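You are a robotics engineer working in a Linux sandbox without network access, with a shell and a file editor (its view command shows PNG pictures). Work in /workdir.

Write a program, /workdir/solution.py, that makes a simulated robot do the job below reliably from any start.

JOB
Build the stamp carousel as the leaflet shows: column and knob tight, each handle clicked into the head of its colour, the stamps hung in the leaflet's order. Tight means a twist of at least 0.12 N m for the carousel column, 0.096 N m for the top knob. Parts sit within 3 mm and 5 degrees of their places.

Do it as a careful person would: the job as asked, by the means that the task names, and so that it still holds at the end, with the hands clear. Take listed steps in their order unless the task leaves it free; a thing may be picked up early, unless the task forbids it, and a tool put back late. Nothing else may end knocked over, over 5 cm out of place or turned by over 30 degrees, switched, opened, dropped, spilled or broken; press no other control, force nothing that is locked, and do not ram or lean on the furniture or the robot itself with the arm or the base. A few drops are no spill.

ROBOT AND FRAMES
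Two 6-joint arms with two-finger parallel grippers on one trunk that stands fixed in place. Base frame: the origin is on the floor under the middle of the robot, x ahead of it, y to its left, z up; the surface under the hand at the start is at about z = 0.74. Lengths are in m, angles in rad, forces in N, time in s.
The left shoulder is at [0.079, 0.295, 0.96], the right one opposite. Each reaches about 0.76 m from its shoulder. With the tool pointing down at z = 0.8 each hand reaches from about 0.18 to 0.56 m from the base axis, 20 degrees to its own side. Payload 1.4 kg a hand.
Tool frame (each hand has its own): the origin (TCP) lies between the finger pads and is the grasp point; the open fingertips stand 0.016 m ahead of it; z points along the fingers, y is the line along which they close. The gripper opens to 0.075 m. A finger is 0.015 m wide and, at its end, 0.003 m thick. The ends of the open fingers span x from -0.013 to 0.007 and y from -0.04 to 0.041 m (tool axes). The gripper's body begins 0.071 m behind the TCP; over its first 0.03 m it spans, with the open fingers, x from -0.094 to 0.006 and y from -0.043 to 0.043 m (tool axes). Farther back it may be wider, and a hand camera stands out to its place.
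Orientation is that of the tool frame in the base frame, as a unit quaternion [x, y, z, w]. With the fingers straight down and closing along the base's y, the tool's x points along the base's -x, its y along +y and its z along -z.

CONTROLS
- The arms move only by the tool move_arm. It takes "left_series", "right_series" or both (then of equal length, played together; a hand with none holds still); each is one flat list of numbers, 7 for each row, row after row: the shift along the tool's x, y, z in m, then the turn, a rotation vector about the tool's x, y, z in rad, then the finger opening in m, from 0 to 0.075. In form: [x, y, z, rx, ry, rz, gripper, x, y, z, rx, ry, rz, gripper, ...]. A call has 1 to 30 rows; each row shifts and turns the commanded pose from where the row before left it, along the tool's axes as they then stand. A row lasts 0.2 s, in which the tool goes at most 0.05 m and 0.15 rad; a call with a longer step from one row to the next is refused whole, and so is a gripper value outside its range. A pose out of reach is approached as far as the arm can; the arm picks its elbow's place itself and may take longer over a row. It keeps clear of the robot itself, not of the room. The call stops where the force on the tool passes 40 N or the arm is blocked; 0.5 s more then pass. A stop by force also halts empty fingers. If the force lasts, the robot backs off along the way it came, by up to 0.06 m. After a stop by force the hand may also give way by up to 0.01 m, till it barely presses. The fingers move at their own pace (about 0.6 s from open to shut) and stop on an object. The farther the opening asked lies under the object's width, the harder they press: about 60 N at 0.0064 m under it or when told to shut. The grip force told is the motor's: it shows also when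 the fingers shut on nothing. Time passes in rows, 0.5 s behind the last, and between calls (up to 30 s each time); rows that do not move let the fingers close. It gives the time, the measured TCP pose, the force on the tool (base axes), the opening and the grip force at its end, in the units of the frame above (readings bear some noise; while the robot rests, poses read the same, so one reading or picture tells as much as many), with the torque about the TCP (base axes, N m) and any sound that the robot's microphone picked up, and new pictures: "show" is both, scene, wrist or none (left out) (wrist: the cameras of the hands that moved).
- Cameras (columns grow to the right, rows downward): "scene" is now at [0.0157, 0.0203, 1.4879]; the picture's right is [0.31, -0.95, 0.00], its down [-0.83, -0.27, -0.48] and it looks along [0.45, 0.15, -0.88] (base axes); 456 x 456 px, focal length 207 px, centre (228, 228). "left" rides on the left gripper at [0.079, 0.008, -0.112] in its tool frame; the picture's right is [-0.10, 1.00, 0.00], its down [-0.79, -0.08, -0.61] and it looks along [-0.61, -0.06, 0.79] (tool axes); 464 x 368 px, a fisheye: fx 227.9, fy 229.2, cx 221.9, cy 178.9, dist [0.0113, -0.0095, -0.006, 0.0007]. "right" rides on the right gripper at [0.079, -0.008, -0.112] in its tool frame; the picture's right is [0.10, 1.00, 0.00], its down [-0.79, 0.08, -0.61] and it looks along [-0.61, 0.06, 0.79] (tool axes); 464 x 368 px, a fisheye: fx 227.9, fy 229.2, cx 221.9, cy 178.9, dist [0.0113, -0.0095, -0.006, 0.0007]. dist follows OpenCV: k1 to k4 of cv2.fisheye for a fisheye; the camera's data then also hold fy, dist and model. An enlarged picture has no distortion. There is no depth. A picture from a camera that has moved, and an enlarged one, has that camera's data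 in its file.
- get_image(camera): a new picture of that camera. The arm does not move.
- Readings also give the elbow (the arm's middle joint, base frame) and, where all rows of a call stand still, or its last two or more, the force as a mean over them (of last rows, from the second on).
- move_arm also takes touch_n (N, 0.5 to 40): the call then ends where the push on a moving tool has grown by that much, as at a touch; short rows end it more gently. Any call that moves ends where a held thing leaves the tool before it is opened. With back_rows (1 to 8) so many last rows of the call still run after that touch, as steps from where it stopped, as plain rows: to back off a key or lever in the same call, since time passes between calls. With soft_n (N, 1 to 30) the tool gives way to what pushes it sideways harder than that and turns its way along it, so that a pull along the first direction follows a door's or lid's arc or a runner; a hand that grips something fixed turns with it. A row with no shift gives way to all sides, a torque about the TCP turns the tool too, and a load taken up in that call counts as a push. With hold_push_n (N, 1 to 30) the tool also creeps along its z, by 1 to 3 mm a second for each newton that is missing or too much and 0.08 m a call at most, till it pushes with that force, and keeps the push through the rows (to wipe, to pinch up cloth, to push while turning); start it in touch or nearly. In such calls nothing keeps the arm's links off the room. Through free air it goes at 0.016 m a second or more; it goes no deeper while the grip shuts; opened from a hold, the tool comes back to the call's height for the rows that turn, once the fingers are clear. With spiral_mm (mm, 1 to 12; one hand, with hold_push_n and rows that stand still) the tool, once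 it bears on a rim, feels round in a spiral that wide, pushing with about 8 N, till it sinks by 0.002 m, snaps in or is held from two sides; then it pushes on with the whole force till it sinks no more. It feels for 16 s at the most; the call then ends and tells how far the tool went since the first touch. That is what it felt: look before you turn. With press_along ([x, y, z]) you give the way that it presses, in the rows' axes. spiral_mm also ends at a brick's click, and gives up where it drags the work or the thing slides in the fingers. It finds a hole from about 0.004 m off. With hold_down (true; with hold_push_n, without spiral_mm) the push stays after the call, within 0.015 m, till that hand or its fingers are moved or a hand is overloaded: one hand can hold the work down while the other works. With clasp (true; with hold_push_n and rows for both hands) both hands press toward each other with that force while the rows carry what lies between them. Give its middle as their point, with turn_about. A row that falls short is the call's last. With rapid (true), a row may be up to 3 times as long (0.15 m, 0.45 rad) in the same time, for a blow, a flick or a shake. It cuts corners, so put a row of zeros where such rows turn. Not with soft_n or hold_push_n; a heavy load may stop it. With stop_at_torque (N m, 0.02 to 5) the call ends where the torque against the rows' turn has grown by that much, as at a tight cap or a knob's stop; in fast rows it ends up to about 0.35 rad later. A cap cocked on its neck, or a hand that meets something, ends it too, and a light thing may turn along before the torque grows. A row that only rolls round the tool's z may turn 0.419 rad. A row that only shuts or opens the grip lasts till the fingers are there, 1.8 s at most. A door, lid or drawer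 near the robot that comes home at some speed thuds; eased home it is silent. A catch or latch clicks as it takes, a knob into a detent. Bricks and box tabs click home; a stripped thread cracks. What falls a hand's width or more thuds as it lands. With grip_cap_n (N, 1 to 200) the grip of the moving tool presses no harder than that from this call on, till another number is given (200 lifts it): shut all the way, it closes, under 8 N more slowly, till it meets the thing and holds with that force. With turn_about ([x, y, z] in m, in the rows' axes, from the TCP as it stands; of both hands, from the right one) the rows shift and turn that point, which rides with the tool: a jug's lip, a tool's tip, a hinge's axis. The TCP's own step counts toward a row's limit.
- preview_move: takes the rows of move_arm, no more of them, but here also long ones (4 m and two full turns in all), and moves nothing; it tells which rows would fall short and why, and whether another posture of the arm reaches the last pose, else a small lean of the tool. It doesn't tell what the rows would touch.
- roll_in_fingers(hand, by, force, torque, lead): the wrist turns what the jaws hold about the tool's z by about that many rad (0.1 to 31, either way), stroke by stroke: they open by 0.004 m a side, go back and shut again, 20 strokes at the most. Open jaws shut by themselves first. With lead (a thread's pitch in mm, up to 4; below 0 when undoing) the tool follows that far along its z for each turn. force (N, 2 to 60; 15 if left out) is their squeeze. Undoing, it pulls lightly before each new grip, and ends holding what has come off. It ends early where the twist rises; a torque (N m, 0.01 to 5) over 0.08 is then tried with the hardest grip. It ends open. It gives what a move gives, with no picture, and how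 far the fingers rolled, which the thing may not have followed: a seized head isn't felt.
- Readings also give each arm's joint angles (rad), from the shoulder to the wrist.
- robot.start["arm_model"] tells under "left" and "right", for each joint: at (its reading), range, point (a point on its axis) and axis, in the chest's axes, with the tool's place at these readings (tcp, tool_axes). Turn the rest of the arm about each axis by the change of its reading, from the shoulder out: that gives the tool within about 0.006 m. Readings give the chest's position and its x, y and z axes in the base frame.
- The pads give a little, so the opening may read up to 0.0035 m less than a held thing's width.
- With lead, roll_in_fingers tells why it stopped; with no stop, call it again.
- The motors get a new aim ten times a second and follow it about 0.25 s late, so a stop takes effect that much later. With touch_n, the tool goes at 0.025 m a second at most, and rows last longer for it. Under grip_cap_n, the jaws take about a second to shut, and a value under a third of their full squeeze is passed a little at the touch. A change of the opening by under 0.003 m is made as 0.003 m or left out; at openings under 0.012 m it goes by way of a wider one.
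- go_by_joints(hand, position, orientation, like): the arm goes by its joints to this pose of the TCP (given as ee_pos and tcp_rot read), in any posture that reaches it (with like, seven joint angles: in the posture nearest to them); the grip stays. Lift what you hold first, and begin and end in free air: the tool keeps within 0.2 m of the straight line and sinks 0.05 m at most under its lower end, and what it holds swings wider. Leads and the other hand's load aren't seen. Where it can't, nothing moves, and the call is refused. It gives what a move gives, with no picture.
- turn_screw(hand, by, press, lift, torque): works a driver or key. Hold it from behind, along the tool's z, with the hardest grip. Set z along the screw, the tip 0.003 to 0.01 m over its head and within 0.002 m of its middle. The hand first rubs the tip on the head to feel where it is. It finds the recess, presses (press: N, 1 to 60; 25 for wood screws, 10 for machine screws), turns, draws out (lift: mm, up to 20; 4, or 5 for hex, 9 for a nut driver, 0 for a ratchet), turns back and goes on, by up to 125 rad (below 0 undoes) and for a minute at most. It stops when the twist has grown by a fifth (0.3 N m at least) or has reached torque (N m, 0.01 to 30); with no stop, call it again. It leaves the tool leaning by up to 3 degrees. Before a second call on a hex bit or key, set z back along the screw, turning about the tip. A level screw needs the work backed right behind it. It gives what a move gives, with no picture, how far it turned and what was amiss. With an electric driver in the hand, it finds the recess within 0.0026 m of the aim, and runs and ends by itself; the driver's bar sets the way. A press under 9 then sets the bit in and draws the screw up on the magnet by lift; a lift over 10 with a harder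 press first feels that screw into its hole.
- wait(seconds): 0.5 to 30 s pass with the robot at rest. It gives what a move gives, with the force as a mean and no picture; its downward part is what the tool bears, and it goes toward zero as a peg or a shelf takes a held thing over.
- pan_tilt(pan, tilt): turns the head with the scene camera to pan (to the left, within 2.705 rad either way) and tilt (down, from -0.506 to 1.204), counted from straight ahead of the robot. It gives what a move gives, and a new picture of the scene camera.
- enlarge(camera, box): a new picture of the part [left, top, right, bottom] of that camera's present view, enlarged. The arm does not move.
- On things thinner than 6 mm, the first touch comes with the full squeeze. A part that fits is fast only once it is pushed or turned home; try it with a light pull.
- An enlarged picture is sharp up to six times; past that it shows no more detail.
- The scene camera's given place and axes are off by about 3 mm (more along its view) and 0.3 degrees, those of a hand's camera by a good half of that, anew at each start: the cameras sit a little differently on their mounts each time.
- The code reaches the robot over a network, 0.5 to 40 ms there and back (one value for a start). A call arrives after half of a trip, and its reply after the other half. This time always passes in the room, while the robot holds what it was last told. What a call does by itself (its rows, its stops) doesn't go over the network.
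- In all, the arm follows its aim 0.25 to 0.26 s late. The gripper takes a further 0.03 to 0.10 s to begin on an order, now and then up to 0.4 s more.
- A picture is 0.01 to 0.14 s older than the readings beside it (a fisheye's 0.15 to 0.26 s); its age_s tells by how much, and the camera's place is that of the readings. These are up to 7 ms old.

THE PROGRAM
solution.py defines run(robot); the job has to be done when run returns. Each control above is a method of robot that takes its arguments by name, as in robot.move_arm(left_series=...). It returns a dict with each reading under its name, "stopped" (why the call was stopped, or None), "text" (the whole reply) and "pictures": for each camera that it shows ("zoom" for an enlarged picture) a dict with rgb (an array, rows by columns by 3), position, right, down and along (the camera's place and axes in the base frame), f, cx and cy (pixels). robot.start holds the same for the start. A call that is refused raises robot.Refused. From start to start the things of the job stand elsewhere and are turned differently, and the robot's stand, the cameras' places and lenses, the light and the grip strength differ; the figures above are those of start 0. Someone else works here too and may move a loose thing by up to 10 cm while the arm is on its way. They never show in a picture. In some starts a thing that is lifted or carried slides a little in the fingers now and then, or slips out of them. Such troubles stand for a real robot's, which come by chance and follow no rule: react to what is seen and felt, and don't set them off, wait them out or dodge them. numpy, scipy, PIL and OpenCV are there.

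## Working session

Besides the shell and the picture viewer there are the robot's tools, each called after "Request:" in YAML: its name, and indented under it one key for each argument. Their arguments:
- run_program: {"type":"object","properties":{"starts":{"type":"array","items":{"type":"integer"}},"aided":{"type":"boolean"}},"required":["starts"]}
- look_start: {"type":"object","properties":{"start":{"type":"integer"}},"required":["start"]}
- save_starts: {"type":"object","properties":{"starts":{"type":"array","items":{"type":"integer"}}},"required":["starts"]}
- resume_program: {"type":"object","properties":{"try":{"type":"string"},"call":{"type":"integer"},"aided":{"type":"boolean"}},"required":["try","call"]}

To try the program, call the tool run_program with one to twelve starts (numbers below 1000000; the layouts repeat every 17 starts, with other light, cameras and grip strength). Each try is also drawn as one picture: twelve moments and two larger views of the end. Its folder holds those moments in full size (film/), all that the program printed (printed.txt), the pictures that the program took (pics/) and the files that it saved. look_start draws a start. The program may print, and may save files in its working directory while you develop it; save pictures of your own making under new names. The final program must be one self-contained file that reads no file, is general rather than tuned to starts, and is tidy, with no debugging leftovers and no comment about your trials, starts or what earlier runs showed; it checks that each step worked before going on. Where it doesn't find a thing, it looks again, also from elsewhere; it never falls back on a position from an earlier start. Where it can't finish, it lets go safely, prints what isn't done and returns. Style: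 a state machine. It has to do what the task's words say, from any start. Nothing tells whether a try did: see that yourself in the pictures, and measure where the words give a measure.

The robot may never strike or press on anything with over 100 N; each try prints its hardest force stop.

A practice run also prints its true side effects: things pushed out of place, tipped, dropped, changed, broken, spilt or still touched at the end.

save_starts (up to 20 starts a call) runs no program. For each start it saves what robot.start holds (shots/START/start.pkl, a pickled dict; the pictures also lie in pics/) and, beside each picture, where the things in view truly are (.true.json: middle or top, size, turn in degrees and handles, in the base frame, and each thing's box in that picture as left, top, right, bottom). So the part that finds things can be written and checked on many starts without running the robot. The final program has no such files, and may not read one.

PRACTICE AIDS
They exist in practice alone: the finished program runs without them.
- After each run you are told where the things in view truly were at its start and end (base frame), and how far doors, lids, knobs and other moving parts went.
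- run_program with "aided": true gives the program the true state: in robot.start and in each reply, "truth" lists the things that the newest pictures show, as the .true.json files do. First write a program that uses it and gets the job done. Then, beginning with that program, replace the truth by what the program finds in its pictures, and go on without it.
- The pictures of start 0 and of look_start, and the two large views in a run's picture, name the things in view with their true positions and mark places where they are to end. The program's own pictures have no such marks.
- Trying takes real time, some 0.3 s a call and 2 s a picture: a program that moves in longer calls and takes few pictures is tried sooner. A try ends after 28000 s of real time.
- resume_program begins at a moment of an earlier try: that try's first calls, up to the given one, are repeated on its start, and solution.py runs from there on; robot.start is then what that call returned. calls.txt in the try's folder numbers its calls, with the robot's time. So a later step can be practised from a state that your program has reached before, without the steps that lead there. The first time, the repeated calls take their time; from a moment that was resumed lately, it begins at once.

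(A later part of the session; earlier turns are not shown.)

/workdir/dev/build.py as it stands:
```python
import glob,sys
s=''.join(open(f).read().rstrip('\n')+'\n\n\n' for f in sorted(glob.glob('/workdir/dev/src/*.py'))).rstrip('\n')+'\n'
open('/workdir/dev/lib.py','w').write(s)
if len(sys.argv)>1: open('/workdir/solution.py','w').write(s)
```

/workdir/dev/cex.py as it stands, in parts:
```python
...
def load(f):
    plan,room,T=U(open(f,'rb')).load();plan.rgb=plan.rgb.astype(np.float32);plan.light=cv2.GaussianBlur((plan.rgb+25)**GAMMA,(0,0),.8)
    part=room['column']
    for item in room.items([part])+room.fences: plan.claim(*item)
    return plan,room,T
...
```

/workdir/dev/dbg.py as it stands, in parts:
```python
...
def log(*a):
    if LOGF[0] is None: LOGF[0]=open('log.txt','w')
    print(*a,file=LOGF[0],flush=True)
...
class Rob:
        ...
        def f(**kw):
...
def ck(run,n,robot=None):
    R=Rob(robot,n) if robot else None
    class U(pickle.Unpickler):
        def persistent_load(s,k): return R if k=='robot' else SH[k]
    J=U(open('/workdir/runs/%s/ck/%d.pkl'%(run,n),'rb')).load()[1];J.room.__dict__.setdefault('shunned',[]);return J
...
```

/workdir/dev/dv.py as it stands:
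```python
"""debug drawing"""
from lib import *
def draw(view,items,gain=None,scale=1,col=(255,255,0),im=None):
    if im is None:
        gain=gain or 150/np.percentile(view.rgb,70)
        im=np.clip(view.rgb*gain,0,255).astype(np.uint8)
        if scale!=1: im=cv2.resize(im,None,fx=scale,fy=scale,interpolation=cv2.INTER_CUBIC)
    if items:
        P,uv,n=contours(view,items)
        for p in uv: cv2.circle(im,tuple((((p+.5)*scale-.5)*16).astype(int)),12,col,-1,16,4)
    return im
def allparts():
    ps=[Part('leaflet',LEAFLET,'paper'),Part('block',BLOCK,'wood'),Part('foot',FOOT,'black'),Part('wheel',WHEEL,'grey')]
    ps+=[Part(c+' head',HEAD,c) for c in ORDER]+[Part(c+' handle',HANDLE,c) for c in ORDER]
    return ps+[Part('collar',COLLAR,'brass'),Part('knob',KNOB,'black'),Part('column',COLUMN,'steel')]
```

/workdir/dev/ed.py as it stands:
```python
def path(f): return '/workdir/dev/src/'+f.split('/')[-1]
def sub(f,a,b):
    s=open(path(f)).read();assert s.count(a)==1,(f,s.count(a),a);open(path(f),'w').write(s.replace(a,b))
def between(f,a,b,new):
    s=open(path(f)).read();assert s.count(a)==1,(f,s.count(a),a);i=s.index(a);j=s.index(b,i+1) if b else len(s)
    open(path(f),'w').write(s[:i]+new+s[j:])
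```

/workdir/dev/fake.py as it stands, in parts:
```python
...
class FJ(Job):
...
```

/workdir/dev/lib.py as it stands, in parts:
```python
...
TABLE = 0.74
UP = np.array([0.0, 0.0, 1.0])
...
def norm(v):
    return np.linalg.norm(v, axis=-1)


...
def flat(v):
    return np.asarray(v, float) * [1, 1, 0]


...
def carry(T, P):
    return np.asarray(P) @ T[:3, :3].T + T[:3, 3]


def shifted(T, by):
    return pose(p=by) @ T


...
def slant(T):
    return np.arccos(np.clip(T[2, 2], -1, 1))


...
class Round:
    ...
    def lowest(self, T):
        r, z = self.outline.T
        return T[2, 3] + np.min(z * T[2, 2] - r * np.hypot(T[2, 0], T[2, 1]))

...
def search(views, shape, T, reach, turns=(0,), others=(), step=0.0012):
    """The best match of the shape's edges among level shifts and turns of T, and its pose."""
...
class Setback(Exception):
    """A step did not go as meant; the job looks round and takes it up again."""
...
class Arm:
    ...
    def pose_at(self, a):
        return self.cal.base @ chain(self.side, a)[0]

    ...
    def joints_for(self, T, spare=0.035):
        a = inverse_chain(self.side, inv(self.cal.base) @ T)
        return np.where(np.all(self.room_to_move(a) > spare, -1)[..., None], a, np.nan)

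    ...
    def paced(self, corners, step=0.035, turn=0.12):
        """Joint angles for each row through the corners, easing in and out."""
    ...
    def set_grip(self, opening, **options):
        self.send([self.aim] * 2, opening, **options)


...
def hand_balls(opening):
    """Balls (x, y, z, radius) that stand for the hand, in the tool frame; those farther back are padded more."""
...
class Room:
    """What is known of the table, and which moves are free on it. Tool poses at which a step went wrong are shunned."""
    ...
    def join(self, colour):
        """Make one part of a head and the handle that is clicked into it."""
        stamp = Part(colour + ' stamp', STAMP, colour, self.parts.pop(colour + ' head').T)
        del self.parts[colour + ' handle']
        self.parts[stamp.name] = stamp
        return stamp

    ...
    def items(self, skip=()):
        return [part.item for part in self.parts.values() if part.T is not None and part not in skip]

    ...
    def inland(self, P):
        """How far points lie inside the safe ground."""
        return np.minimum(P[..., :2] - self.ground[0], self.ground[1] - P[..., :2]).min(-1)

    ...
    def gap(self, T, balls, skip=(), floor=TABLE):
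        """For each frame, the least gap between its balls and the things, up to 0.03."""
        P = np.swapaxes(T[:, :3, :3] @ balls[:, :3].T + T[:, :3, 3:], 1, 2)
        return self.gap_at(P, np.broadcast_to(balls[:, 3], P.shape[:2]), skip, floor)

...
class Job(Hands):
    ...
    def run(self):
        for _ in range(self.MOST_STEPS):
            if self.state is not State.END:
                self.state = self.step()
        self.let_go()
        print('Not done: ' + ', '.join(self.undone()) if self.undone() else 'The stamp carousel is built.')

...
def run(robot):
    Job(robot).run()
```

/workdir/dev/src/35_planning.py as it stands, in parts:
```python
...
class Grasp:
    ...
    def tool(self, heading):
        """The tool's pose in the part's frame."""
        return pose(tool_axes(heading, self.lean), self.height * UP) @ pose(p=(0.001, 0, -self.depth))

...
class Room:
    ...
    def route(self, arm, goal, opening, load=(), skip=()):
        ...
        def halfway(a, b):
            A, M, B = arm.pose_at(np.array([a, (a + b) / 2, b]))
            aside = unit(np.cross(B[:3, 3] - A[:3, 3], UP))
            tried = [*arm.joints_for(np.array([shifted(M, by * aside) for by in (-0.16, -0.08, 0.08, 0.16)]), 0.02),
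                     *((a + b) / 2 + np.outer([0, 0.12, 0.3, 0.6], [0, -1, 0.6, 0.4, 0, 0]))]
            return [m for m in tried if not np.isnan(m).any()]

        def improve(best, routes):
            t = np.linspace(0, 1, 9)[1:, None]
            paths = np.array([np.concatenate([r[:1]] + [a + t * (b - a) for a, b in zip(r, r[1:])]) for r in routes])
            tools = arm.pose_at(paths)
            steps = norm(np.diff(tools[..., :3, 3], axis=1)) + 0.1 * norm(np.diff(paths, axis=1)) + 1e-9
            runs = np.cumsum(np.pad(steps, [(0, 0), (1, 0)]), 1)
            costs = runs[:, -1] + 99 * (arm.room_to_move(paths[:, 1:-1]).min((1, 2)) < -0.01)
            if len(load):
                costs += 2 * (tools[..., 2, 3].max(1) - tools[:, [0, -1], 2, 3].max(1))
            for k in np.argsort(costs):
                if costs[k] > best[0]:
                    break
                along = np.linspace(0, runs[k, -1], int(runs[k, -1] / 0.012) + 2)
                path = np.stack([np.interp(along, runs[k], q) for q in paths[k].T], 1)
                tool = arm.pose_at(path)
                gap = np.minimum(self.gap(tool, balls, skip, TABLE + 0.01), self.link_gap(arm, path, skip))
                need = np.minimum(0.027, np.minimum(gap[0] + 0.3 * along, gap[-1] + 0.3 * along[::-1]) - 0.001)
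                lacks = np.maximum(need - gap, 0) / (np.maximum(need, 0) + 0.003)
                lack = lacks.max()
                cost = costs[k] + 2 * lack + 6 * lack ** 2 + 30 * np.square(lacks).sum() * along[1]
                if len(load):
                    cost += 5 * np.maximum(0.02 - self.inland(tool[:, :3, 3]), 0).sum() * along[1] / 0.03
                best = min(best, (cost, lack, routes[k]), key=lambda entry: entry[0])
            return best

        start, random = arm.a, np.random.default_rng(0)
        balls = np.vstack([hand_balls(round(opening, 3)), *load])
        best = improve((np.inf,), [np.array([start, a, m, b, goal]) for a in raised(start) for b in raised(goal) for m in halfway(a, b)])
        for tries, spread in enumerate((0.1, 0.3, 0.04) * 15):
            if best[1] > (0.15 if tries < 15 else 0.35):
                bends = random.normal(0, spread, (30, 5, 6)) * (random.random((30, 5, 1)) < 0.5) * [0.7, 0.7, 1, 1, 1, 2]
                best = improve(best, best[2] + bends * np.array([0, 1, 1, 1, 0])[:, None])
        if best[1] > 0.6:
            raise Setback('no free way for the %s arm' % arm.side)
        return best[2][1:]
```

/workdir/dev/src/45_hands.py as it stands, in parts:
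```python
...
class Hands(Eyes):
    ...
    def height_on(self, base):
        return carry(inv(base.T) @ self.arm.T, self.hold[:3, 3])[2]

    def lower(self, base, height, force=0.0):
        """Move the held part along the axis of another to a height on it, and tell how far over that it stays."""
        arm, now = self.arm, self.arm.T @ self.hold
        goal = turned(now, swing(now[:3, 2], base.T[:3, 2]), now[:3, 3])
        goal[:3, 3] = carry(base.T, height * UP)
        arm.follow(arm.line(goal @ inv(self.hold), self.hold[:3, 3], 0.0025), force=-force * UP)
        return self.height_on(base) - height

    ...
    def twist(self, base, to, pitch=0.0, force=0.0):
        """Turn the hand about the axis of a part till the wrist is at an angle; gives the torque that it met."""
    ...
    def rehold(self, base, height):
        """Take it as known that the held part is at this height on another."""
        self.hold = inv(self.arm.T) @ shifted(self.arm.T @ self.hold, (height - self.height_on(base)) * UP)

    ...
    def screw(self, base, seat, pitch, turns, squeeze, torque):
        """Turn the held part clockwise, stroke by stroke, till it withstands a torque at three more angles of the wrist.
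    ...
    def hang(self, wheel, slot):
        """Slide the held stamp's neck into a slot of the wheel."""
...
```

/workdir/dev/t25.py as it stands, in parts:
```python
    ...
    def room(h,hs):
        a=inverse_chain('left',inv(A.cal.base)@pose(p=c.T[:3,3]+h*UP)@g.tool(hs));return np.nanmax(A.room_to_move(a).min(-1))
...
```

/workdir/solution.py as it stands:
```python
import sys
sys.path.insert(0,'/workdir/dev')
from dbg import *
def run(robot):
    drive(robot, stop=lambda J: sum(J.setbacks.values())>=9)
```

```bash
cd /workdir/dev; cat > slips.py <<'E'
import sys,re,glob
from dbg import *
np.set_printoptions(precision=0,suppress=True,linewidth=200)
for b in sys.argv[1:]:
  for d in sorted(glob.glob('/workdir/runs/%s_start*'%b)):
    L=open(d+'/log.txt').read().split('\n');run=d.split('/')[-1]
    for i,l in enumerate(L):
        if l.startswith('!!') and 'left the tool' in l:
            n=int(re.search(r'\[(\d+)\]',l)[1])
            try: J=ck(run,n)
            except Exception as e: print(run,n,'nock');continue
            if not J.held: continue
            T=J.arm.T@J.hold;p=carry(T,J.held.shape.middle)
            after=[x for x in L[i:i+14] if 'sought '+J.held.name in x][:1]
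            print(run,n,J.held.name,'at',p*1e3,'low %.0f'%((J.held.shape.lowest(T)-TABLE)*1e3),'tilt %.0f'%np.degrees(slant(T)),'thud' if any('thud' in x for x in L[i-3:i]) else '',after[0].split(':')[1] if after else '', 'ground',J.room.ground[0]*1e3)
E
python3 slips.py 05 052 053 054 055 056 057 058 063 2>&1 | cut -c1-220
cat > tq.py <<'E'
import sys,re,glob
for b in sys.argv[1:]:
  for d in sorted(glob.glob('/workdir/runs/%s_start*'%b)):
    cur=None;out={}
    for l in open(d+'/log.txt'):
        if l.startswith('=='): cur=re.search(r"\['(.*?)'",l)[1] if 'TIGHTEN' in l else None
        elif cur and 'twist' in l:
            m=re.search(r'-> (\S+) Nm \[(.*?)\] open (\S+)',l);p=[float(x) for x in m[2].split()]
            if float(m[3])<{'column':20,'knob':36}[cur] : out.setdefault(cur,[]).append((float(m[1]),(p[0]**2+p[1]**2)**.5,float(m[3])))
    for k,v in out.items():
        lo=min(x[2] for x in v);v=[x for x in v if x[2]<lo+3]
        i=next((i for i,x in enumerate(v) if x[0]>.18),len(v))
        print(d[-11:],k,len(v),'free max %.2f off %.1f |'%(max([x[0] for x in v[:i]]+[0]),max([x[1] for x in v[:i]]+[0])),' '.join('%.2f(%.0f)'%x[:2] for x in v[i:][:12]))
E
python3 tq.py 057 058 063 | sort -k2,2 -s | cut -c1-160
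```

```text
052_start44 1044 purple stamp at [462. 132. 842.] low 63 tilt 0   (array([369.2, 153.9, 753.9]), 'tilt 92', None) ground [ 276. -215.]
052_start44 1067 purple stamp at [376. 153. 789.] low 31 tilt 85   (array([353.8, 152.1, 753.9]), 'tilt 92', None) ground [ 276. -215.]
Traceback (most recent call last):
  File "/workdir/dev/slips.py", line 6, in <module>
    L=open(d+'/log.txt').read().split('\n');run=d.split('/')[-1]
      ~~~~^^^^^^^^^^^^^^
FileNotFoundError: [Errno 2] No such file or directory: '/workdir/runs/054_start47/log.txt'
057_start17 column 29 free max 0.14 off 2.2 | 0.26(1) 0.30(0) 0.32(0) 0.34(2)
057_start19 column 31 free max 0.13 off 3.0 | 0.32(1) 0.36(1) 0.32(2) 0.39(2)
057_start26 column 28 free max 0.12 off 2.6 | 0.22(2) 0.29(3) 0.33(2) 0.32(1)
057_start27 column 27 free max 0.12 off 2.6 | 0.25(1) 0.36(0) 0.37(2) 0.33(1)
057_start28 column 30 free max 0.07 off 3.7 | 0.24(1) 0.26(2) 0.21(1) 0.21(1)
057_start29 column 29 free max 0.16 off 3.1 | 0.38(1) 0.42(2) 0.36(1) 0.23(3)
057_start30 column 28 free max 0.14 off 2.2 | 0.21(3) 0.50(3) 0.37(2) 0.28(2)
057_start31 column 27 free max 0.15 off 1.8 | 0.26(1) 0.34(2) 0.31(2) 0.34(1)
057_start32 column 28 free max 0.15 off 2.2 | 0.34(2) 0.32(3) 0.31(1) 0.36(2)
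057_start33 column 27 free max 0.12 off 2.4 | 0.21(3) 0.29(1) 0.36(3) 0.25(1)
057_start37 column 27 free max 0.08 off 2.0 | 0.20(2) 0.27(2) 0.21(1) 0.23(1)
058_start38 column 27 free max 0.15 off 1.9 | 0.36(2) 0.35(3) 0.39(3) 0.35(0)
058_start57 column 30 free max 0.11 off 1.3 | 0.33(2) 0.38(2) 0.38(2) 0.36(1)
058_start58 column 30 free max 0.14 off 2.7 | 0.26(1) 0.35(1) 0.27(1) 0.25(2)
058_start60 column 28 free max 0.15 off 2.7 | 0.31(1) 0.31(2) 0.26(2) 0.20(1)
058_start61 column 27 free max 0.13 off 2.7 | 0.24(3) 0.45(1) 0.36(2) 0.36(1)
058_start65 column 27 free max 0.12 off 2.2 | 0.23(2) 0.25(1) 0.23(1) 0.24(1)
058_start66 column 28 free max 0.12 off 2.1 | 0.19(2) 0.31(2) 0.28(2) 0.22(2)
058_start67 column 28 free max 0.13 off 1.7 | 0.30(0) 0.41(2) 0.35(2) 0.29(0)
058_start68 column 29 free max 0.10 off 3.6 | 0.30(1) 0.41(1) 0.28(1) 0.23(2)
058_start70 column 32 free max 0.18 off 5.7 | 0.20(3) 0.17(2) 0.34(5) 0.26(2) 0.18(3) 0.32(3)
058_start71 column 31 free max 0.12 off 1.4 | 0.33(3) 0.37(3) 0.32(3) 0.25(1)
063_start69 column 29 free max 0.15 off 2.5 | 0.38(2) 0.36(3) 0.30(1) 0.22(1)
063_start72 column 27 free max 0.12 off 2.1 | 0.23(2) 0.37(1) 0.37(0) 0.33(1)
063_start73 column 29 free max 0.13 off 2.2 | 0.35(2) 0.36(3) 0.28(1) 0.23(1)
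063_start74 column 30 free max 0.16 off 1.4 | 0.36(3) 0.34(1) 0.25(1) 0.22(0)
063_start75 column 28 free max 0.11 off 3.7 | 0.25(2) 0.33(4) 0.31(2) 0.25(1)
063_start76 column 28 free max 0.15 off 4.1 | 0.29(1) 0.40(3) 0.42(2) 0.34(1)
063_start77 column 28 free max 0.10 off 1.6 | 0.24(2) 0.30(1) 0.34(2) 0.35(1)
063_start78 column 30 free max 0.13 off 1.9 | 0.36(2) 0.31(3) 0.34(0) 0.37(1)
063_start79 column 30 free max 0.11 off 3.1 | 0.28(3) 0.33(1) 0.32(2) 0.33(2)
063_start80 column 29 free max 0.12 off 1.5 | 0.34(2) 0.38(3) 0.36(2) 0.29(1)
063_start81 column 36 free max 0.11 off 3.4 | 0.41(2) 0.38(1) 0.31(1) 0.12(5) 0.22(7) 0.32(5) 0.01(11) 0.10(9) 0.02(20) 0.08(41) 0.06(48)
063_start82 column 27 free max 0.14 off 2.5 | 0.25(2) 0.26(1) 0.28(2) 0.30(1)
057_start17 knob 42 free max 0.10 off 2.2 | 0.32(2) 0.23(3) 0.22(2) 0.38(2)
057_start19 knob 44 free max 0.16 off 2.5 | 0.28(2) 0.46(2) 0.42(1) 0.37(0)
057_start26 knob 41 free max 0.16 off 2.3 | 0.27(0) 0.35(3) 0.30(2) 0.37(1)
057_start27 knob 41 free max 0.12 off 1.8 | 0.37(1) 0.37(1) 0.36(2) 0.22(0)
057_start28 knob 44 free max 0.14 off 1.5 | 0.19(1) 0.21(1) 0.22(2) 0.22(1)
057_start29 knob 41 free max 0.13 off 2.0 | 0.21(1) 0.39(3) 0.36(2) 0.41(1)
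057_start30 knob 41 free max 0.14 off 2.7 | 0.24(1) 0.25(3) 0.22(2) 0.19(1)
057_start31 knob 41 free max 0.15 off 1.1 | 0.41(1) 0.34(6) 0.27(3) 0.26(2)
057_start32 knob 44 free max 0.12 off 1.6 | 0.49(0) 0.39(2) 0.29(1) 0.31(1)
057_start33 knob 41 free max 0.08 off 1.7 | 0.42(2) 0.30(4) 0.26(1) 0.30(2)
057_start37 knob 46 free max 0.09 off 1.7 | 0.19(0) 0.17(1) 0.13(1) 0.16(1) 0.06(4) 0.26(2) 0.21(1) 0.19(1) 0.18(2)
058_start57 knob 44 free max 0.14 off 1.6 | 0.32(1) 0.51(2) 0.39(0) 0.35(1)
058_start58 knob 44 free max 0.14 off 3.0 | 0.35(1) 0.35(3) 0.44(2) 0.38(1)
058_start60 knob 44 free max 0.10 off 1.9 | 0.31(1) 0.46(3) 0.40(1) 0.26(2)
058_start61 knob 41 free max 0.11 off 2.7 | 0.39(4) 0.46(1) 0.38(1) 0.35(1)
058_start65 knob 44 free max 0.11 off 1.8 | 0.26(1) 0.29(0) 0.13(3) 0.42(1) 0.26(2) 0.22(3) 0.27(3)
058_start66 knob 41 free max 0.12 off 1.2 | 0.31(2) 0.41(0) 0.35(1) 0.26(0)
058_start67 knob 41 free max 0.06 off 2.0 | 0.35(4) 0.28(2) 0.32(1) 0.38(1)
058_start68 knob 43 free max 0.10 off 4.2 | 0.30(3) 0.26(2) 0.23(2) 0.26(1)
058_start70 knob 44 free max 0.10 off 1.7 | 0.23(2) 0.39(3) 0.29(2) 0.25(1)
058_start71 knob 41 free max 0.07 off 4.5 | 0.20(2) 0.36(3) 0.35(2) 0.39(0)
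063_start69 knob 44 free max 0.12 off 3.6 | 0.32(3) 0.31(4) 0.20(2) 0.20(3)
063_start72 knob 41 free max 0.14 off 2.0 | 0.52(1) 0.32(2) 0.28(2) 0.22(2)
063_start73 knob 42 free max 0.09 off 2.2 | 0.31(1) 0.37(2) 0.37(2) 0.26(1)
063_start74 knob 44 free max 0.13 off 2.1 | 0.32(1) 0.30(7) 0.20(2) 0.28(2)
063_start75 knob 44 free max 0.12 off 2.2 | 0.24(1) 0.29(1) 0.43(2) 0.42(2)
063_start76 knob 41 free max 0.14 off 2.5 | 0.32(1) 0.33(5) 0.24(2) 0.21(2)
063_start77 knob 41 free max 0.13 off 1.6 | 0.40(1) 0.31(2) 0.39(1) 0.41(1)
063_start78 knob 44 free max 0.17 off 2.2 | 0.33(2) 0.36(1) 0.41(1) 0.46(1)
063_start79 knob 44 free max 0.14 off 1.7 | 0.39(1) 0.22(3) 0.40(2) 0.43(2)
063_start80 knob 41 free max 0.15 off 3.5 | 0.23(1) 0.37(0) 0.40(2) 0.38(1)
063_start82 knob 41 free max 0.14 off 4.1 | 0.32(3) 0.29(2) 0.24(3) 0.23(3)
```

```bash
cd /workdir/dev; python3 - <<'E'
from ed import *
between('45_hands.py','    def screw(self','    def hang(self','''    def screw(self, base, seat, pitch, turns, squeeze, torque):
        """Turn the held part clockwise, stroke by stroke, till it withstands a torque at two more angles of the wrist.

        The fingers squeeze only so hard that they slip before anything is strained."""
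        arm, hold, proofs, strokes = self.arm, self.hold, 0, int(1.7 * turns) + 2
        for stroke in range(strokes + 16):
            start, *stops = ((1.85, 0.9, 0.0, -0.9, -1.85), (-1.0, -1.3), (0.2, -0.1))[proofs]
            height, self.hold, arm.weight = max(self.height_on(base), seat), hold, 0.0
            arm.set_grip(self.grasp.opening + 0.002, grip_cap_n=200)
            self.twist(base, start)
            self.lower(base, height)
            arm.set_grip(0.0, grip_cap_n=min(squeeze * 1.2 ** max(stroke - strokes - proofs, 0), 200))
            if arm.opening < self.grasp.width - 0.005:
                raise Setback('the %s is no longer between the fingers' % self.held.name)
            self.rehold(base, height)
            for stop in stops:
                tight = self.twist(base, stop, pitch, 2.0) > torque
                if tight and proofs == 2:
                    return
                if norm(flat(carry(arm.T @ self.hold, self.grasp.height * UP) - base.place)) > 0.008:
                    raise Setback('the foot has shifted under the %s' % self.held.name)
                if tight:
                    break
            proofs = proofs + 1 if tight else 0
        raise Setback('the %s does not get tight' % self.held.name)

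''')
E
python3 build.py; grep -n -A32 'def screw' src/45_hands.py | tail -8; sed -i 's/    L=open(d/    if not os.path.exists(d+"\/log.txt"): continue\n    L=open(d/' slips.py; python3 slips.py 053 054 055 056 057 058 063 2>&1 | cut -c1-220
```

```text
270-
271-    def hang(self, wheel, slot):
272-        """Slide the held stamp's neck into a slot of the wheel."""
273-        arm, stamp = self.arm, self.held
274-        spin = inv(hanging(wheel, slot)) @ self.spun(hanging(wheel, slot), way_off(wheel, slot))
275-
276-        def tool_at(out, up):
277-            return hanging(wheel, slot, out, up) @ spin @ inv(self.hold)
056_start50 945 green stamp at [538.  31. 918.] low 138 tilt 1   (array([567.6,  41.2, 753.9]), 'tilt 91', None) ground [ 269. -245.]
057_start24 106 column at [334. 340. 777.] low 25 tilt 96   (array([332.9, 333.7, 751.6]), 'tilt 94', None) ground [ 326. -194.]
057_start24 134 column at [463. 193. 873.] low 61 tilt 9   None ground [ 326. -194.]
057_start37 450 knob at [448. 300. 913.] low 159 tilt 0   ground [ 331. -228.]
058_start52 136 column at [358. 211. 828.] low 75 tilt 92 thud  (array([ 262.4, -227.4,  751.6]), 'tilt 94', None) ground [ 313. -359.]
058_start66 114 column at [409. 265. 886.] low 74 tilt 1   (array([330.5, 247.6, 751.6]), 'tilt 94', None) ground [ 332. -215.]
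058_start70 146 column at [413. 106. 815.] low 64 tilt 94   (array([390.9,  90.3, 751.6]), 'tilt 94', None) ground [ 322. -309.]
058_start70 1196 blue stamp at [ 401. -151.  802.] low 22 tilt 1   (array([ 400.3, -152.4,  805.2]), 'tilt 0', None) ground [ 322. -309.]
063_start80 340 collar at [341.  45. 766.] low 20 tilt 0   (array([341.6,  41.8, 745.5]), 'tilt 0', None) ground [ 292. -245.]
063_start80 797 yellow stamp at [369. -42. 873.] low 93 tilt 6 thud  None ground [ 292. -245.]
063_start82 242 wheel at [410. 312. 845.] low 92 tilt 0   (array([430.6, 327.2, 740. ]), 'tilt 0', None) ground [ 273. -303.]
```

```bash
cd /workdir/dev; cat > rts.py <<'E'
"""exposure of load routes in the kinematic run"""
import fake,lib,sys,time
from fake import *
fake.DRAW=0
R=[];f0=Room.route
def route(s,arm,goal,opening,load=(),skip=()):
    a0=arm.a;t=time.process_time();r=f0(s,arm,goal,opening,load,skip);t=time.process_time()-t
    if len(load):
        T=arm.pose_at(arm.paced(r,.022,.1));P=np.swapaxes(T[:,:3,:3]@load[0][:,:3].T+T[:,:3,3:],1,2)
        low=P[...,2].min(1)-TABLE;inl=s.inland(P.mean(1));g=s.gap(T,np.vstack([hand_balls(round(opening,3)),*load]),skip)
        R.append((skip[0].name,len(T),low.mean(),low.max(),inl.mean(),inl.min(),g[3:-3].min() if len(g)>6 else g.min(),t,(np.exp(-inl/.08)*np.minimum(low,.1)/.1).sum()))
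    return r
Room.route=route
for k in map(int,sys.argv[1:]):
    J=FJ(k);J.MOST_SETBACKS=2;J.MOST_STEPS=130;J.run()
for kind in ('column','stamp','handle','head'):
    A=np.array([r[1:] for r in R if kind in r[0]])
    if len(A): print(kind,len(A),'rows %.0f low %.0f max %.0f inland %.0f min %.0f gap %.0f time %.1f risk %.1f'%tuple(A.mean(0)*[1,1e3,1e3,1e3,1e3,1e3,1,1]),'least gap %.0f'%(A[:,5].min()*1e3))
E
(python3 rts.py 12 4 > /workdir/tmp/r1.txt 2>&1 &); python3 rts.py 13 7 > /workdir/tmp/r2.txt 2>&1; sleep 15; cat /workdir/tmp/r1.txt /workdir/tmp/r2.txt
```

```text
The stamp carousel is built.
The stamp carousel is built.
column 4 rows 23 low 52 max 86 inland 73 min 42 gap 30 time 0.5 risk 5.8 least gap 30
stamp 12 rows 28 low 87 max 125 inland 91 min 11 gap 23 time 2.2 risk 9.6 least gap 9
handle 21 rows 29 low 53 max 73 inland 88 min 49 gap 28 time 0.2 risk 6.1 least gap 21
head 5 rows 15 low 44 max 70 inland 97 min 40 gap 27 time 0.1 risk 2.7 least gap 20
```

View /workdir/runs/063_start80/film.png

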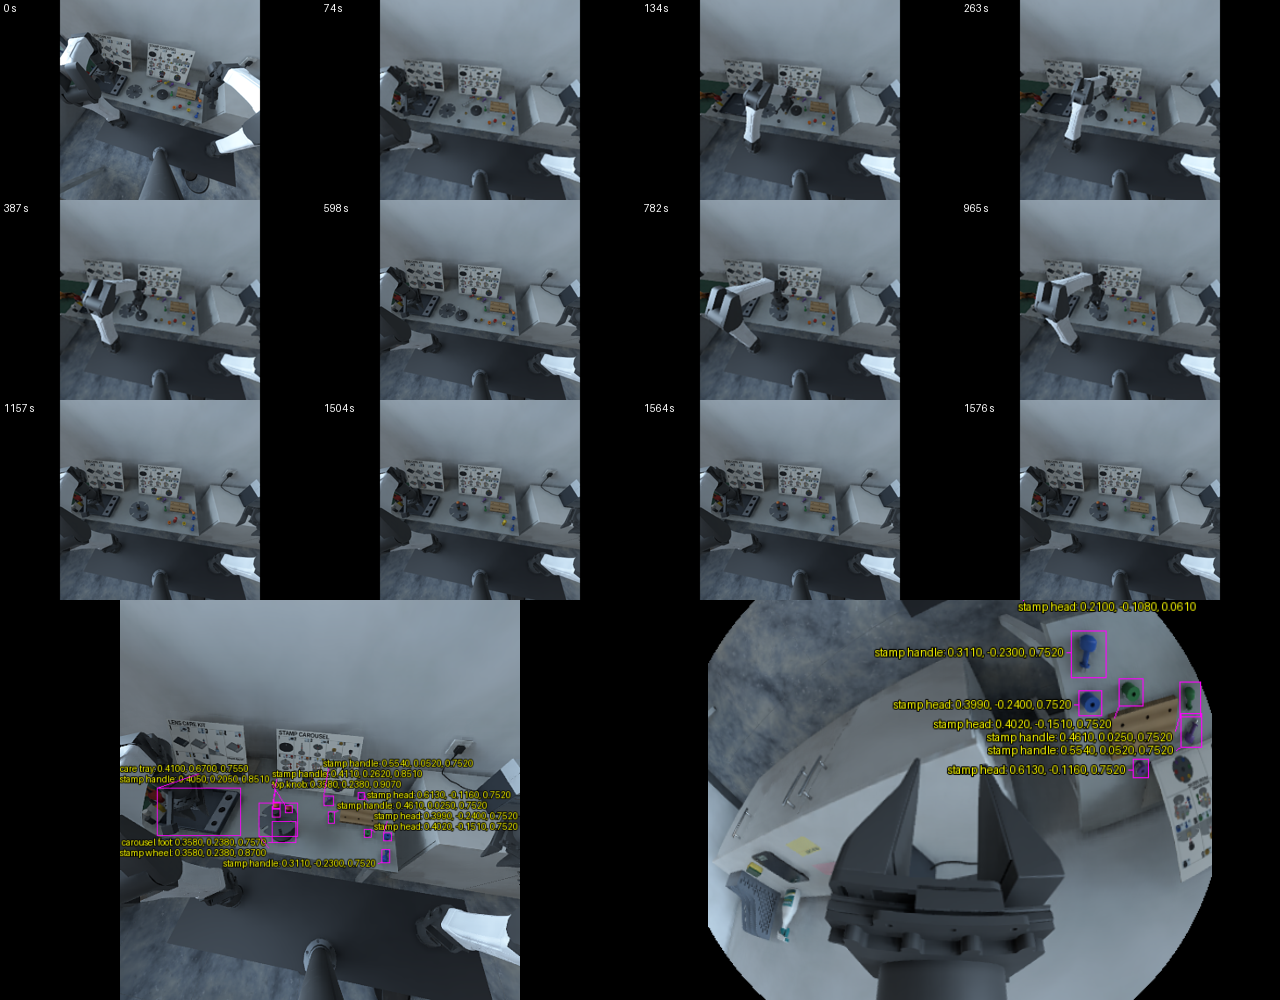

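```bash
cd /workdir/dev; cat /workdir/tmp/r1.txt; echo; cat /workdir/tmp/r2.txt; python3 - <<'E'
from ed import *
sub('35_planning.py','''                costs += 2 * (tools[..., 2, 3].max(1) - tools[:, [0, -1], 2, 3].max(1))
''','''                height = np.maximum(tools[:, 1:, 2, 3] - tools[:, [0, -1], 2, 3].min(), 0)
                costs += (steps * (10 * height + 3 * np.exp(-self.inland(tools[:, 1:, :3, 3]) / 0.06))).sum(1)
''')
sub('35_planning.py','''                if len(load):
                    cost += 5 * np.maximum(0.02 - self.inland(tool[:, :3, 3]), 0).sum() * along[1] / 0.03
''','')
sub('35_planning.py','''            tried = [*arm.joints_for(np.array([shifted(M, by * aside) for by in (-0.16, -0.08, 0.08, 0.16)]), 0.02),
''','''            drops = (0.0, M[2, 3] - min(A[2, 3], B[2, 3]))[:1 + len(load)]
            tried = [*arm.joints_for(np.array([shifted(M, by * aside - drop * UP) for drop in drops
                                               for by in (-0.16, -0.08, 0, 0.08, 0.16) if by or drop]), 0.02),
''')
sub('35_planning.py','''            if best[1] > (0.15 if tries < 15 else 0.35):''','''            if best[1] > (0.15 if tries < 15 else 0.35) or tries < 9 * len(load):''')
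E
python3 build.py; (python3 rts.py 12 4 > /workdir/tmp/r3.txt 2>&1 &); python3 rts.py 13 7 > /workdir/tmp/r4.txt 2>&1; sleep 20; cat /workdir/tmp/r3.txt; echo; cat /workdir/tmp/r4.txt
```

```text
The stamp carousel is built.
The stamp carousel is built.
column 4 rows 23 low 52 max 86 inland 73 min 42 gap 30 time 0.5 risk 5.8 least gap 30
stamp 12 rows 28 low 87 max 125 inland 91 min 11 gap 23 time 2.2 risk 9.6 least gap 9
handle 21 rows 29 low 53 max 73 inland 88 min 49 gap 28 time 0.2 risk 6.1 least gap 21
head 5 rows 15 low 44 max 70 inland 97 min 40 gap 27 time 0.1 risk 2.7 least gap 20

The stamp carousel is built.
The stamp carousel is built.
column 4 rows 22 low 45 max 62 inland 88 min 46 gap 29 time 0.6 risk 3.8 least gap 26
stamp 12 rows 25 low 78 max 117 inland 100 min 19 gap 25 time 2.9 risk 7.6 least gap 9
handle 21 rows 29 low 46 max 64 inland 104 min 54 gap 25 time 0.5 risk 4.0 least gap 15
head 5 rows 15 low 41 max 66 inland 97 min 41 gap 25 time 0.4 risk 2.3 least gap 20
```

```bash
cd /workdir/dev; ps aux | grep rts | head; cat /workdir/tmp/r1.txt /workdir/tmp/r3.txt
```

```text
agent    14910  0.0  0.0   4320  2584 ?        S    15:38   0:00 grep rts
The stamp carousel is built.
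The stamp carousel is built.
column 5 rows 24 low 49 max 70 inland 142 min 106 gap 29 time 0.1 risk 2.3 least gap 26
stamp 12 rows 28 low 85 max 125 inland 99 min 38 gap 24 time 1.7 risk 8.7 least gap 17
handle 20 rows 27 low 50 max 70 inland 88 min 52 gap 27 time 0.2 risk 5.2 least gap 16
head 4 rows 24 low 55 max 87 inland 82 min 4 gap 27 time 0.3 risk 4.8 least gap 19
```

```bash
cd /workdir/dev; cat src/25_finding.py; cat /workdir/tmp/r3.txt
```

```text
# ---------------------------------------------------------------- finding the parts

ORDER = ('red', 'orange', 'yellow', 'green', 'blue', 'purple')
SMALL = 0.045

# The ranges of hue, saturation and brightness, all against the grey of the table.
PAINT = {'red': (-14, 9, 0.35, 1, 0, 9), 'orange': (10, 26, 0.48, 1, 0, 9), 'yellow': (36, 62, 0.45, 1, 0, 9),
         'green': (105, 165, 0.28, 1, 0, 9), 'blue': (205, 230, 0.42, 1, 0, 9), 'purple': (240, 290, 0.26, 1, 0, 9),
         'brass': (33, 56, 0.4, 1, 0, 9), 'wood': (23, 38, 0.22, 0.53, 0, 9), 'black': (-60, 300, 0, 0.35, 0, 0.55),
         'grey': (-60, 300, 0, 0.35, 0, 0.82), 'steel': (-60, 300, 0, 0.3, 0.5, 9), 'paper': (-60, 300, 0, 1, 0, 9)}


class Part:
    """A thing on the table: its pose (None while unknown), and whether it belongs to the carousel yet."""

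    def __init__(self, name, shape, colour, T=None):
        self.name, self.shape, self.colour = name, shape, colour
        self.T, self.built, self.misses = T, shape is FOOT, []

    @property
    def item(self):
        return self.shape, self.T

    @property
    def place(self):
        return carry(self.T, self.shape.bulb)

    def trust(self, T):
        """Less than 1 for a pose at which the hand's camera has looked for the part in vain."""
        return 0.7 ** sum(apart(self.shape, T, missed) < 0.005 for missed in self.misses)


def apart(shape, A, B):
    """How far a part is in one pose from where it is in another."""
    return norm(carry(A, shape.ends) - carry(B, shape.ends)).max()


def painted(hsv, colour):
    h0, h1, s0, s1, v0, v1 = PAINT[colour]
    hue, saturation, value = (hsv[..., 0] + 60) % 360 - 60, hsv[..., 1], hsv[..., 2]
    return (h0 <= hue) & (hue <= h1) & (s0 <= saturation) & (saturation <= s1) & (v0 <= value) & (value <= v1)


class Plan(View):
    """Pictures from one place joined into one that looks straight down."""

    PIXEL, NEAR, FAR = 0.001, np.array([0.1, -0.52]), np.array([0.98, 0.64])

    def __init__(self, views):
        eye = views[0].T[:3, 3]
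        height, width = ((self.FAR - self.NEAR) / self.PIXEL).round().astype(int)
        cy, cx = (self.FAR - eye[:2]) / self.PIXEL
        picture = dict(right=(0, -1, 0), down=(-1, 0, 0), along=(0, 0, -1), position=eye, cx=cx, cy=cy,
                       f=(eye[2] - TABLE - 0.012) / self.PIXEL, rgb=np.zeros((8, 8, 3)))
        super().__init__(picture)
        P = self.at_height(np.stack(np.meshgrid(np.arange(0, width, 4), np.arange(0, height, 4)), -1) + 1.5, TABLE)
        total = np.zeros((height, width, 4), np.float32)
        for view in views:
            uv = cv2.resize(view.project(P).clip(-999, 999).astype(np.float32), (width, height))
            inside = np.pad(~view.blind[1:-1, 1:-1], 1).astype(np.uint8)
            share = (cv2.distanceTransform(inside, cv2.DIST_L1, 3) * (view.f[0] / views[0].f[0]) ** 3)[..., None]
            total += cv2.remap(np.dstack([view.rgb * share, share]).astype(np.float32), uv, None, cv2.INTER_LINEAR)
        super().__init__({**picture, 'rgb': total[..., :3] / (total[..., 3:] + 1e-6)})
        self.blind = grown(total[..., 3] < 0.5, 3)
        self.taken = self.blind.copy()

    @cached_property
    def hsv(self):
        """Hue, saturation and brightness against the bare table nearby."""
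        (u0, v0), (u1, v1) = self.project([(0.58, 0.35, TABLE), (0.3, -0.25, TABLE)]).astype(int)
        grey = np.median(self.rgb[v0:v1, u0:u1][~self.blind[v0:v1, u0:u1]][::7], 0)
        hsv = cv2.cvtColor(cv2.GaussianBlur((self.rgb / grey).astype(np.float32), (0, 0), 1), cv2.COLOR_RGB2HSV)
        saturation, value, level = hsv[::8, ::8, 1], hsv[::8, ::8, 2], 1.0
        for _ in range(4):
            bare = np.exp(-(np.log(value / level + 1e-6) / 0.2) ** 2 - (saturation / 0.12) ** 2) * ~self.blind[::8, ::8]
            level = (cv2.GaussianBlur(bare * value, (0, 0), 7) + 1e-3) / (cv2.GaussianBlur(bare, (0, 0), 7) + 1e-3)
        hsv[..., 2] /= cv2.resize(level, tuple(self.size))
        return hsv

    def claim(self, shape, T):
        window, mask = self.cover(shape.blocks(), T)
        self.taken[window] |= grown(mask, 1) & (shape is not BLOCK)
        self.slopes[(..., *window)] *= 1 - 0.8 * grown(mask, 2)

    def put(self, shape, T, uv):
        """T shifted level till the shape's bulb shows at a pixel."""
        bulb = carry(T, shape.bulb)
        return shifted(T, self.at_height(uv, bulb[2]) - bulb)

    def filling(self, mask, shape, T):
        """How much of the shape's cover the mask fills, and how much of the mask spills round it."""
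        window, cover = self.cover(shape.blocks(), T)
        area = max(cover.sum(), 1)
        return (mask[window] & cover).sum() / area, (mask[window] & grown(cover, 4) & (cover == 0)).sum() / area

    def by_colour(self, shape, poses, mask):
        """Likely poses of a small part, from the blobs of its colour."""
        _, labels, stats, _ = cv2.connectedComponentsWithStats(grown(~grown(~mask, 5), 5).astype(np.uint8))
        blobs = (labels > 0) & (stats[:, cv2.CC_STAT_AREA] < 5000)[labels]
        depth = cv2.GaussianBlur(cv2.distanceTransform(blobs.astype(np.uint8), cv2.DIST_L2, 5), (0, 0), 2)
        spots = [uv for uv, size in peaks(depth, 20, 20) if size > 0.45 * shape.radius / self.PIXEL]
        tried = [self.put(shape, T, uv) for uv in spots for T in poses]
        found = [search([self], shape, T, 0.008, step=0.002) for T in tried if self.filling(mask, shape, T)[0] > 0.45]
        return [((match + np.subtract(*self.filling(mask, shape, T)) / 2) * usual(shape, T), T) for match, T in found]

    def by_edges(self, shape, poses, mask, others):
        """Likely poses of a large part, from edges that match its own on all its sides."""
        inner = np.pad(mask[60:-60, 80:-80], [(60, 60), (80, 80)])
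        found, share = [], cv2.blur(inner.astype(np.float32), (31, 31))[::2, ::2] ** 2
        if shape is COLUMN:
            spots = self.project([T[:3, 3] for other, T in others if other is not LEAFLET]).astype(np.int32)
            away = cv2.distanceTransform(cv2.fillConvexPoly(np.ones_like(mask, np.uint8), cv2.convexHull(spots), 0), cv2.DIST_L2, 3)
            share /= 1 + (away[::2, ::2] * self.PIXEL / 0.12) ** 4
        for T in poses:
            _, uv, normal = contour(self, shape, T, spacing=5, whole=True)
            at = self.project(carry(T, shape.bulb)).round().astype(int)
            long, wide = np.linalg.svd(uv - uv.mean(0), full_matrices=False)[2]
            side = np.where(np.abs(normal @ long) > 0.6, 0, np.sign((uv - uv.mean(0)) @ wide))
            match = np.prod([self.matches(uv[side == k], normal[side == k], -at, self.size - 1 - at).clip(0.01)
                             for k in (-1, 0, 1)], 0) ** (1 / 3) * share
            found += [(merit, self.put(shape, T, 2 * spot)) for spot, merit in peaks(match, 12, 3)]
        return found

    def paint_of(self, part):
        mask = painted(self.hsv, part.colour) & ~self.taken
        if part.shape.size < SMALL and part.colour != 'black':
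            mask = ~grown(~grown(mask, 6), 6) & ~self.taken
        return mask

    def judge(self, shape, T, others, mask):
        """How well (0 to 1) the picture bears out a pose near T, and that pose."""
        small = shape.size < SMALL
        match, T = search([self], shape, T, 0.004 if small else 0.013, np.linspace(-0.06, 0.06, 7) * (1 + small), others)
        if shape is not COLUMN:
            sigma = [0.01, 0.01, 1e-5, 1e-4, 1e-4, 0.2]
            T = fit([self], [(shape, T)], carry(T, shape.bulb), sigma, others, (3, 2, 2))[0] @ T
            match = (self.agreement(shape, T, others) + 2 * match) / 4
        fill, spill = self.filling(mask, shape, T)
        return 2 * match * min(1, (fill - small * spill) / 0.8), T

    def stacked(self, shape, T, others):
        """T, raised along the line of sight where it would lie inside one of the large parts."""
        large = [item for item in others if item[0] in (BLOCK, WHEEL, FOOT) and item[1][2, 3] < TABLE + 0.01]
        for up in np.arange(0, 0.03, 0.002) if large and shape in (HEAD, HANDLE, STAMP, KNOB, COLLAR) else ():
            sight = self.T[:3, 3] - carry(T, shape.bulb)
            raised = shifted(T, sight * up / sight[2])
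            if min(other.distance(carry(inv(To) @ raised, shape.skin)).min() for other, To in large) > (-0.001 if up else -0.005):
                return raised
        return T

    def find(self, part, others, likely=()):
        """Of the poses at rest and the likely ones, the one that the picture bears out best, after its merit."""
        shape, mask = part.shape, self.paint_of(part)
        if shape.size < SMALL:
            found = self.by_colour(shape, rests(shape), mask)
        else:
            found = self.by_edges(shape, rests(shape), mask, others)
        poses = [self.stacked(shape, T, others) for _, T in best_first(found)[:80 if shape is COLUMN else 6]]
        found = [self.judge(shape, T, others, mask) for T in poses]
        found = [(merit * usual(shape, T), T) for merit, T in found]
        found += [self.judge(shape, T, others, mask) for T in likely if self.filling(mask, shape, T)[0] > 0.45]
        return best_first([(0.0, None)] + [(merit * part.trust(T), T) for merit, T in found])[0]

    def shows_bulb(self, part, T):
        """Whether the part's colour shows where its bulb would be."""
        u, v = self.project(carry(T, part.shape.bulb)).round().astype(int)
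        return painted(self.hsv[v - 9:v + 10, u - 9:u + 10], part.colour).sum() > 120

    def hidden(self, part, others):
        """The share of the part's edges that is out of sight."""
        return 1 - len(contour(self, *part.item, others)[0]) / max(len(contour(self, *part.item)[0]), 1)


def usual(shape, T):
    """Less than 1 for a way of resting that the part seldom has."""
    odd = shape in (HEAD, KNOB, COLLAR) and slant(T) > 0.3 or shape is COLUMN and slant(T) < 0.3
    return 0.8 if odd or isinstance(shape, Round) and shape.lowest(T) > TABLE + 0.001 else 1.0


def rests(shape):
    """The ways that a part may be at rest, each somewhere in the middle of the table."""
    middle = np.array([0.45, 0.1, 0])
    if shape is LEAFLET:
        lean = pose(rot([0, LEAFLET_LEAN - np.pi / 2, 0]), TABLE * UP) @ pose(p=[shape.half[0], 0, 0])
        return [pose(rot(UP * yaw), (x, 0.2, 0)) @ lean for yaw in np.linspace(-0.15, 0.15, 7) for x in (0.58, 0.65)]
    if shape is BLOCK or shape is WHEEL:
        yaws = np.linspace(-0.4, 0.4, 17) if shape is BLOCK else np.arange(12) * np.pi / 36
        return [pose(rot(UP * yaw), middle + TABLE * UP) for yaw in yaws]
    count = {COLUMN: 72, KNOB: 12, COLLAR: 8}.get(shape, 30)
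    poses = [shape.resting(tilt, yaw) for tilt in shape.tilts
             for yaw in np.arange(count if np.sin(tilt) > 0.1 else 1) * 2 * np.pi / count]
    if shape is COLUMN:
        poses += [shifted(poses[0], (x, y, 0)) for x in (-0.14, 0, 0.14) for y in (-0.22, 0, 0.22) if x or y]
    return [shifted(T, middle) for T in poses]
The stamp carousel is built.
The stamp carousel is built.
column 5 rows 23 low 44 max 64 inland 149 min 114 gap 26 time 0.6 risk 1.9 least gap 21
stamp 12 rows 27 low 75 max 111 inland 102 min 45 gap 24 time 2.7 risk 8.2 least gap 17
handle 20 rows 26 low 45 max 60 inland 103 min 57 gap 24 time 0.5 risk 3.6 least gap 17
head 4 rows 24 low 46 max 70 inland 95 min 4 gap 24 time 0.6 risk 3.9 least gap 21
```

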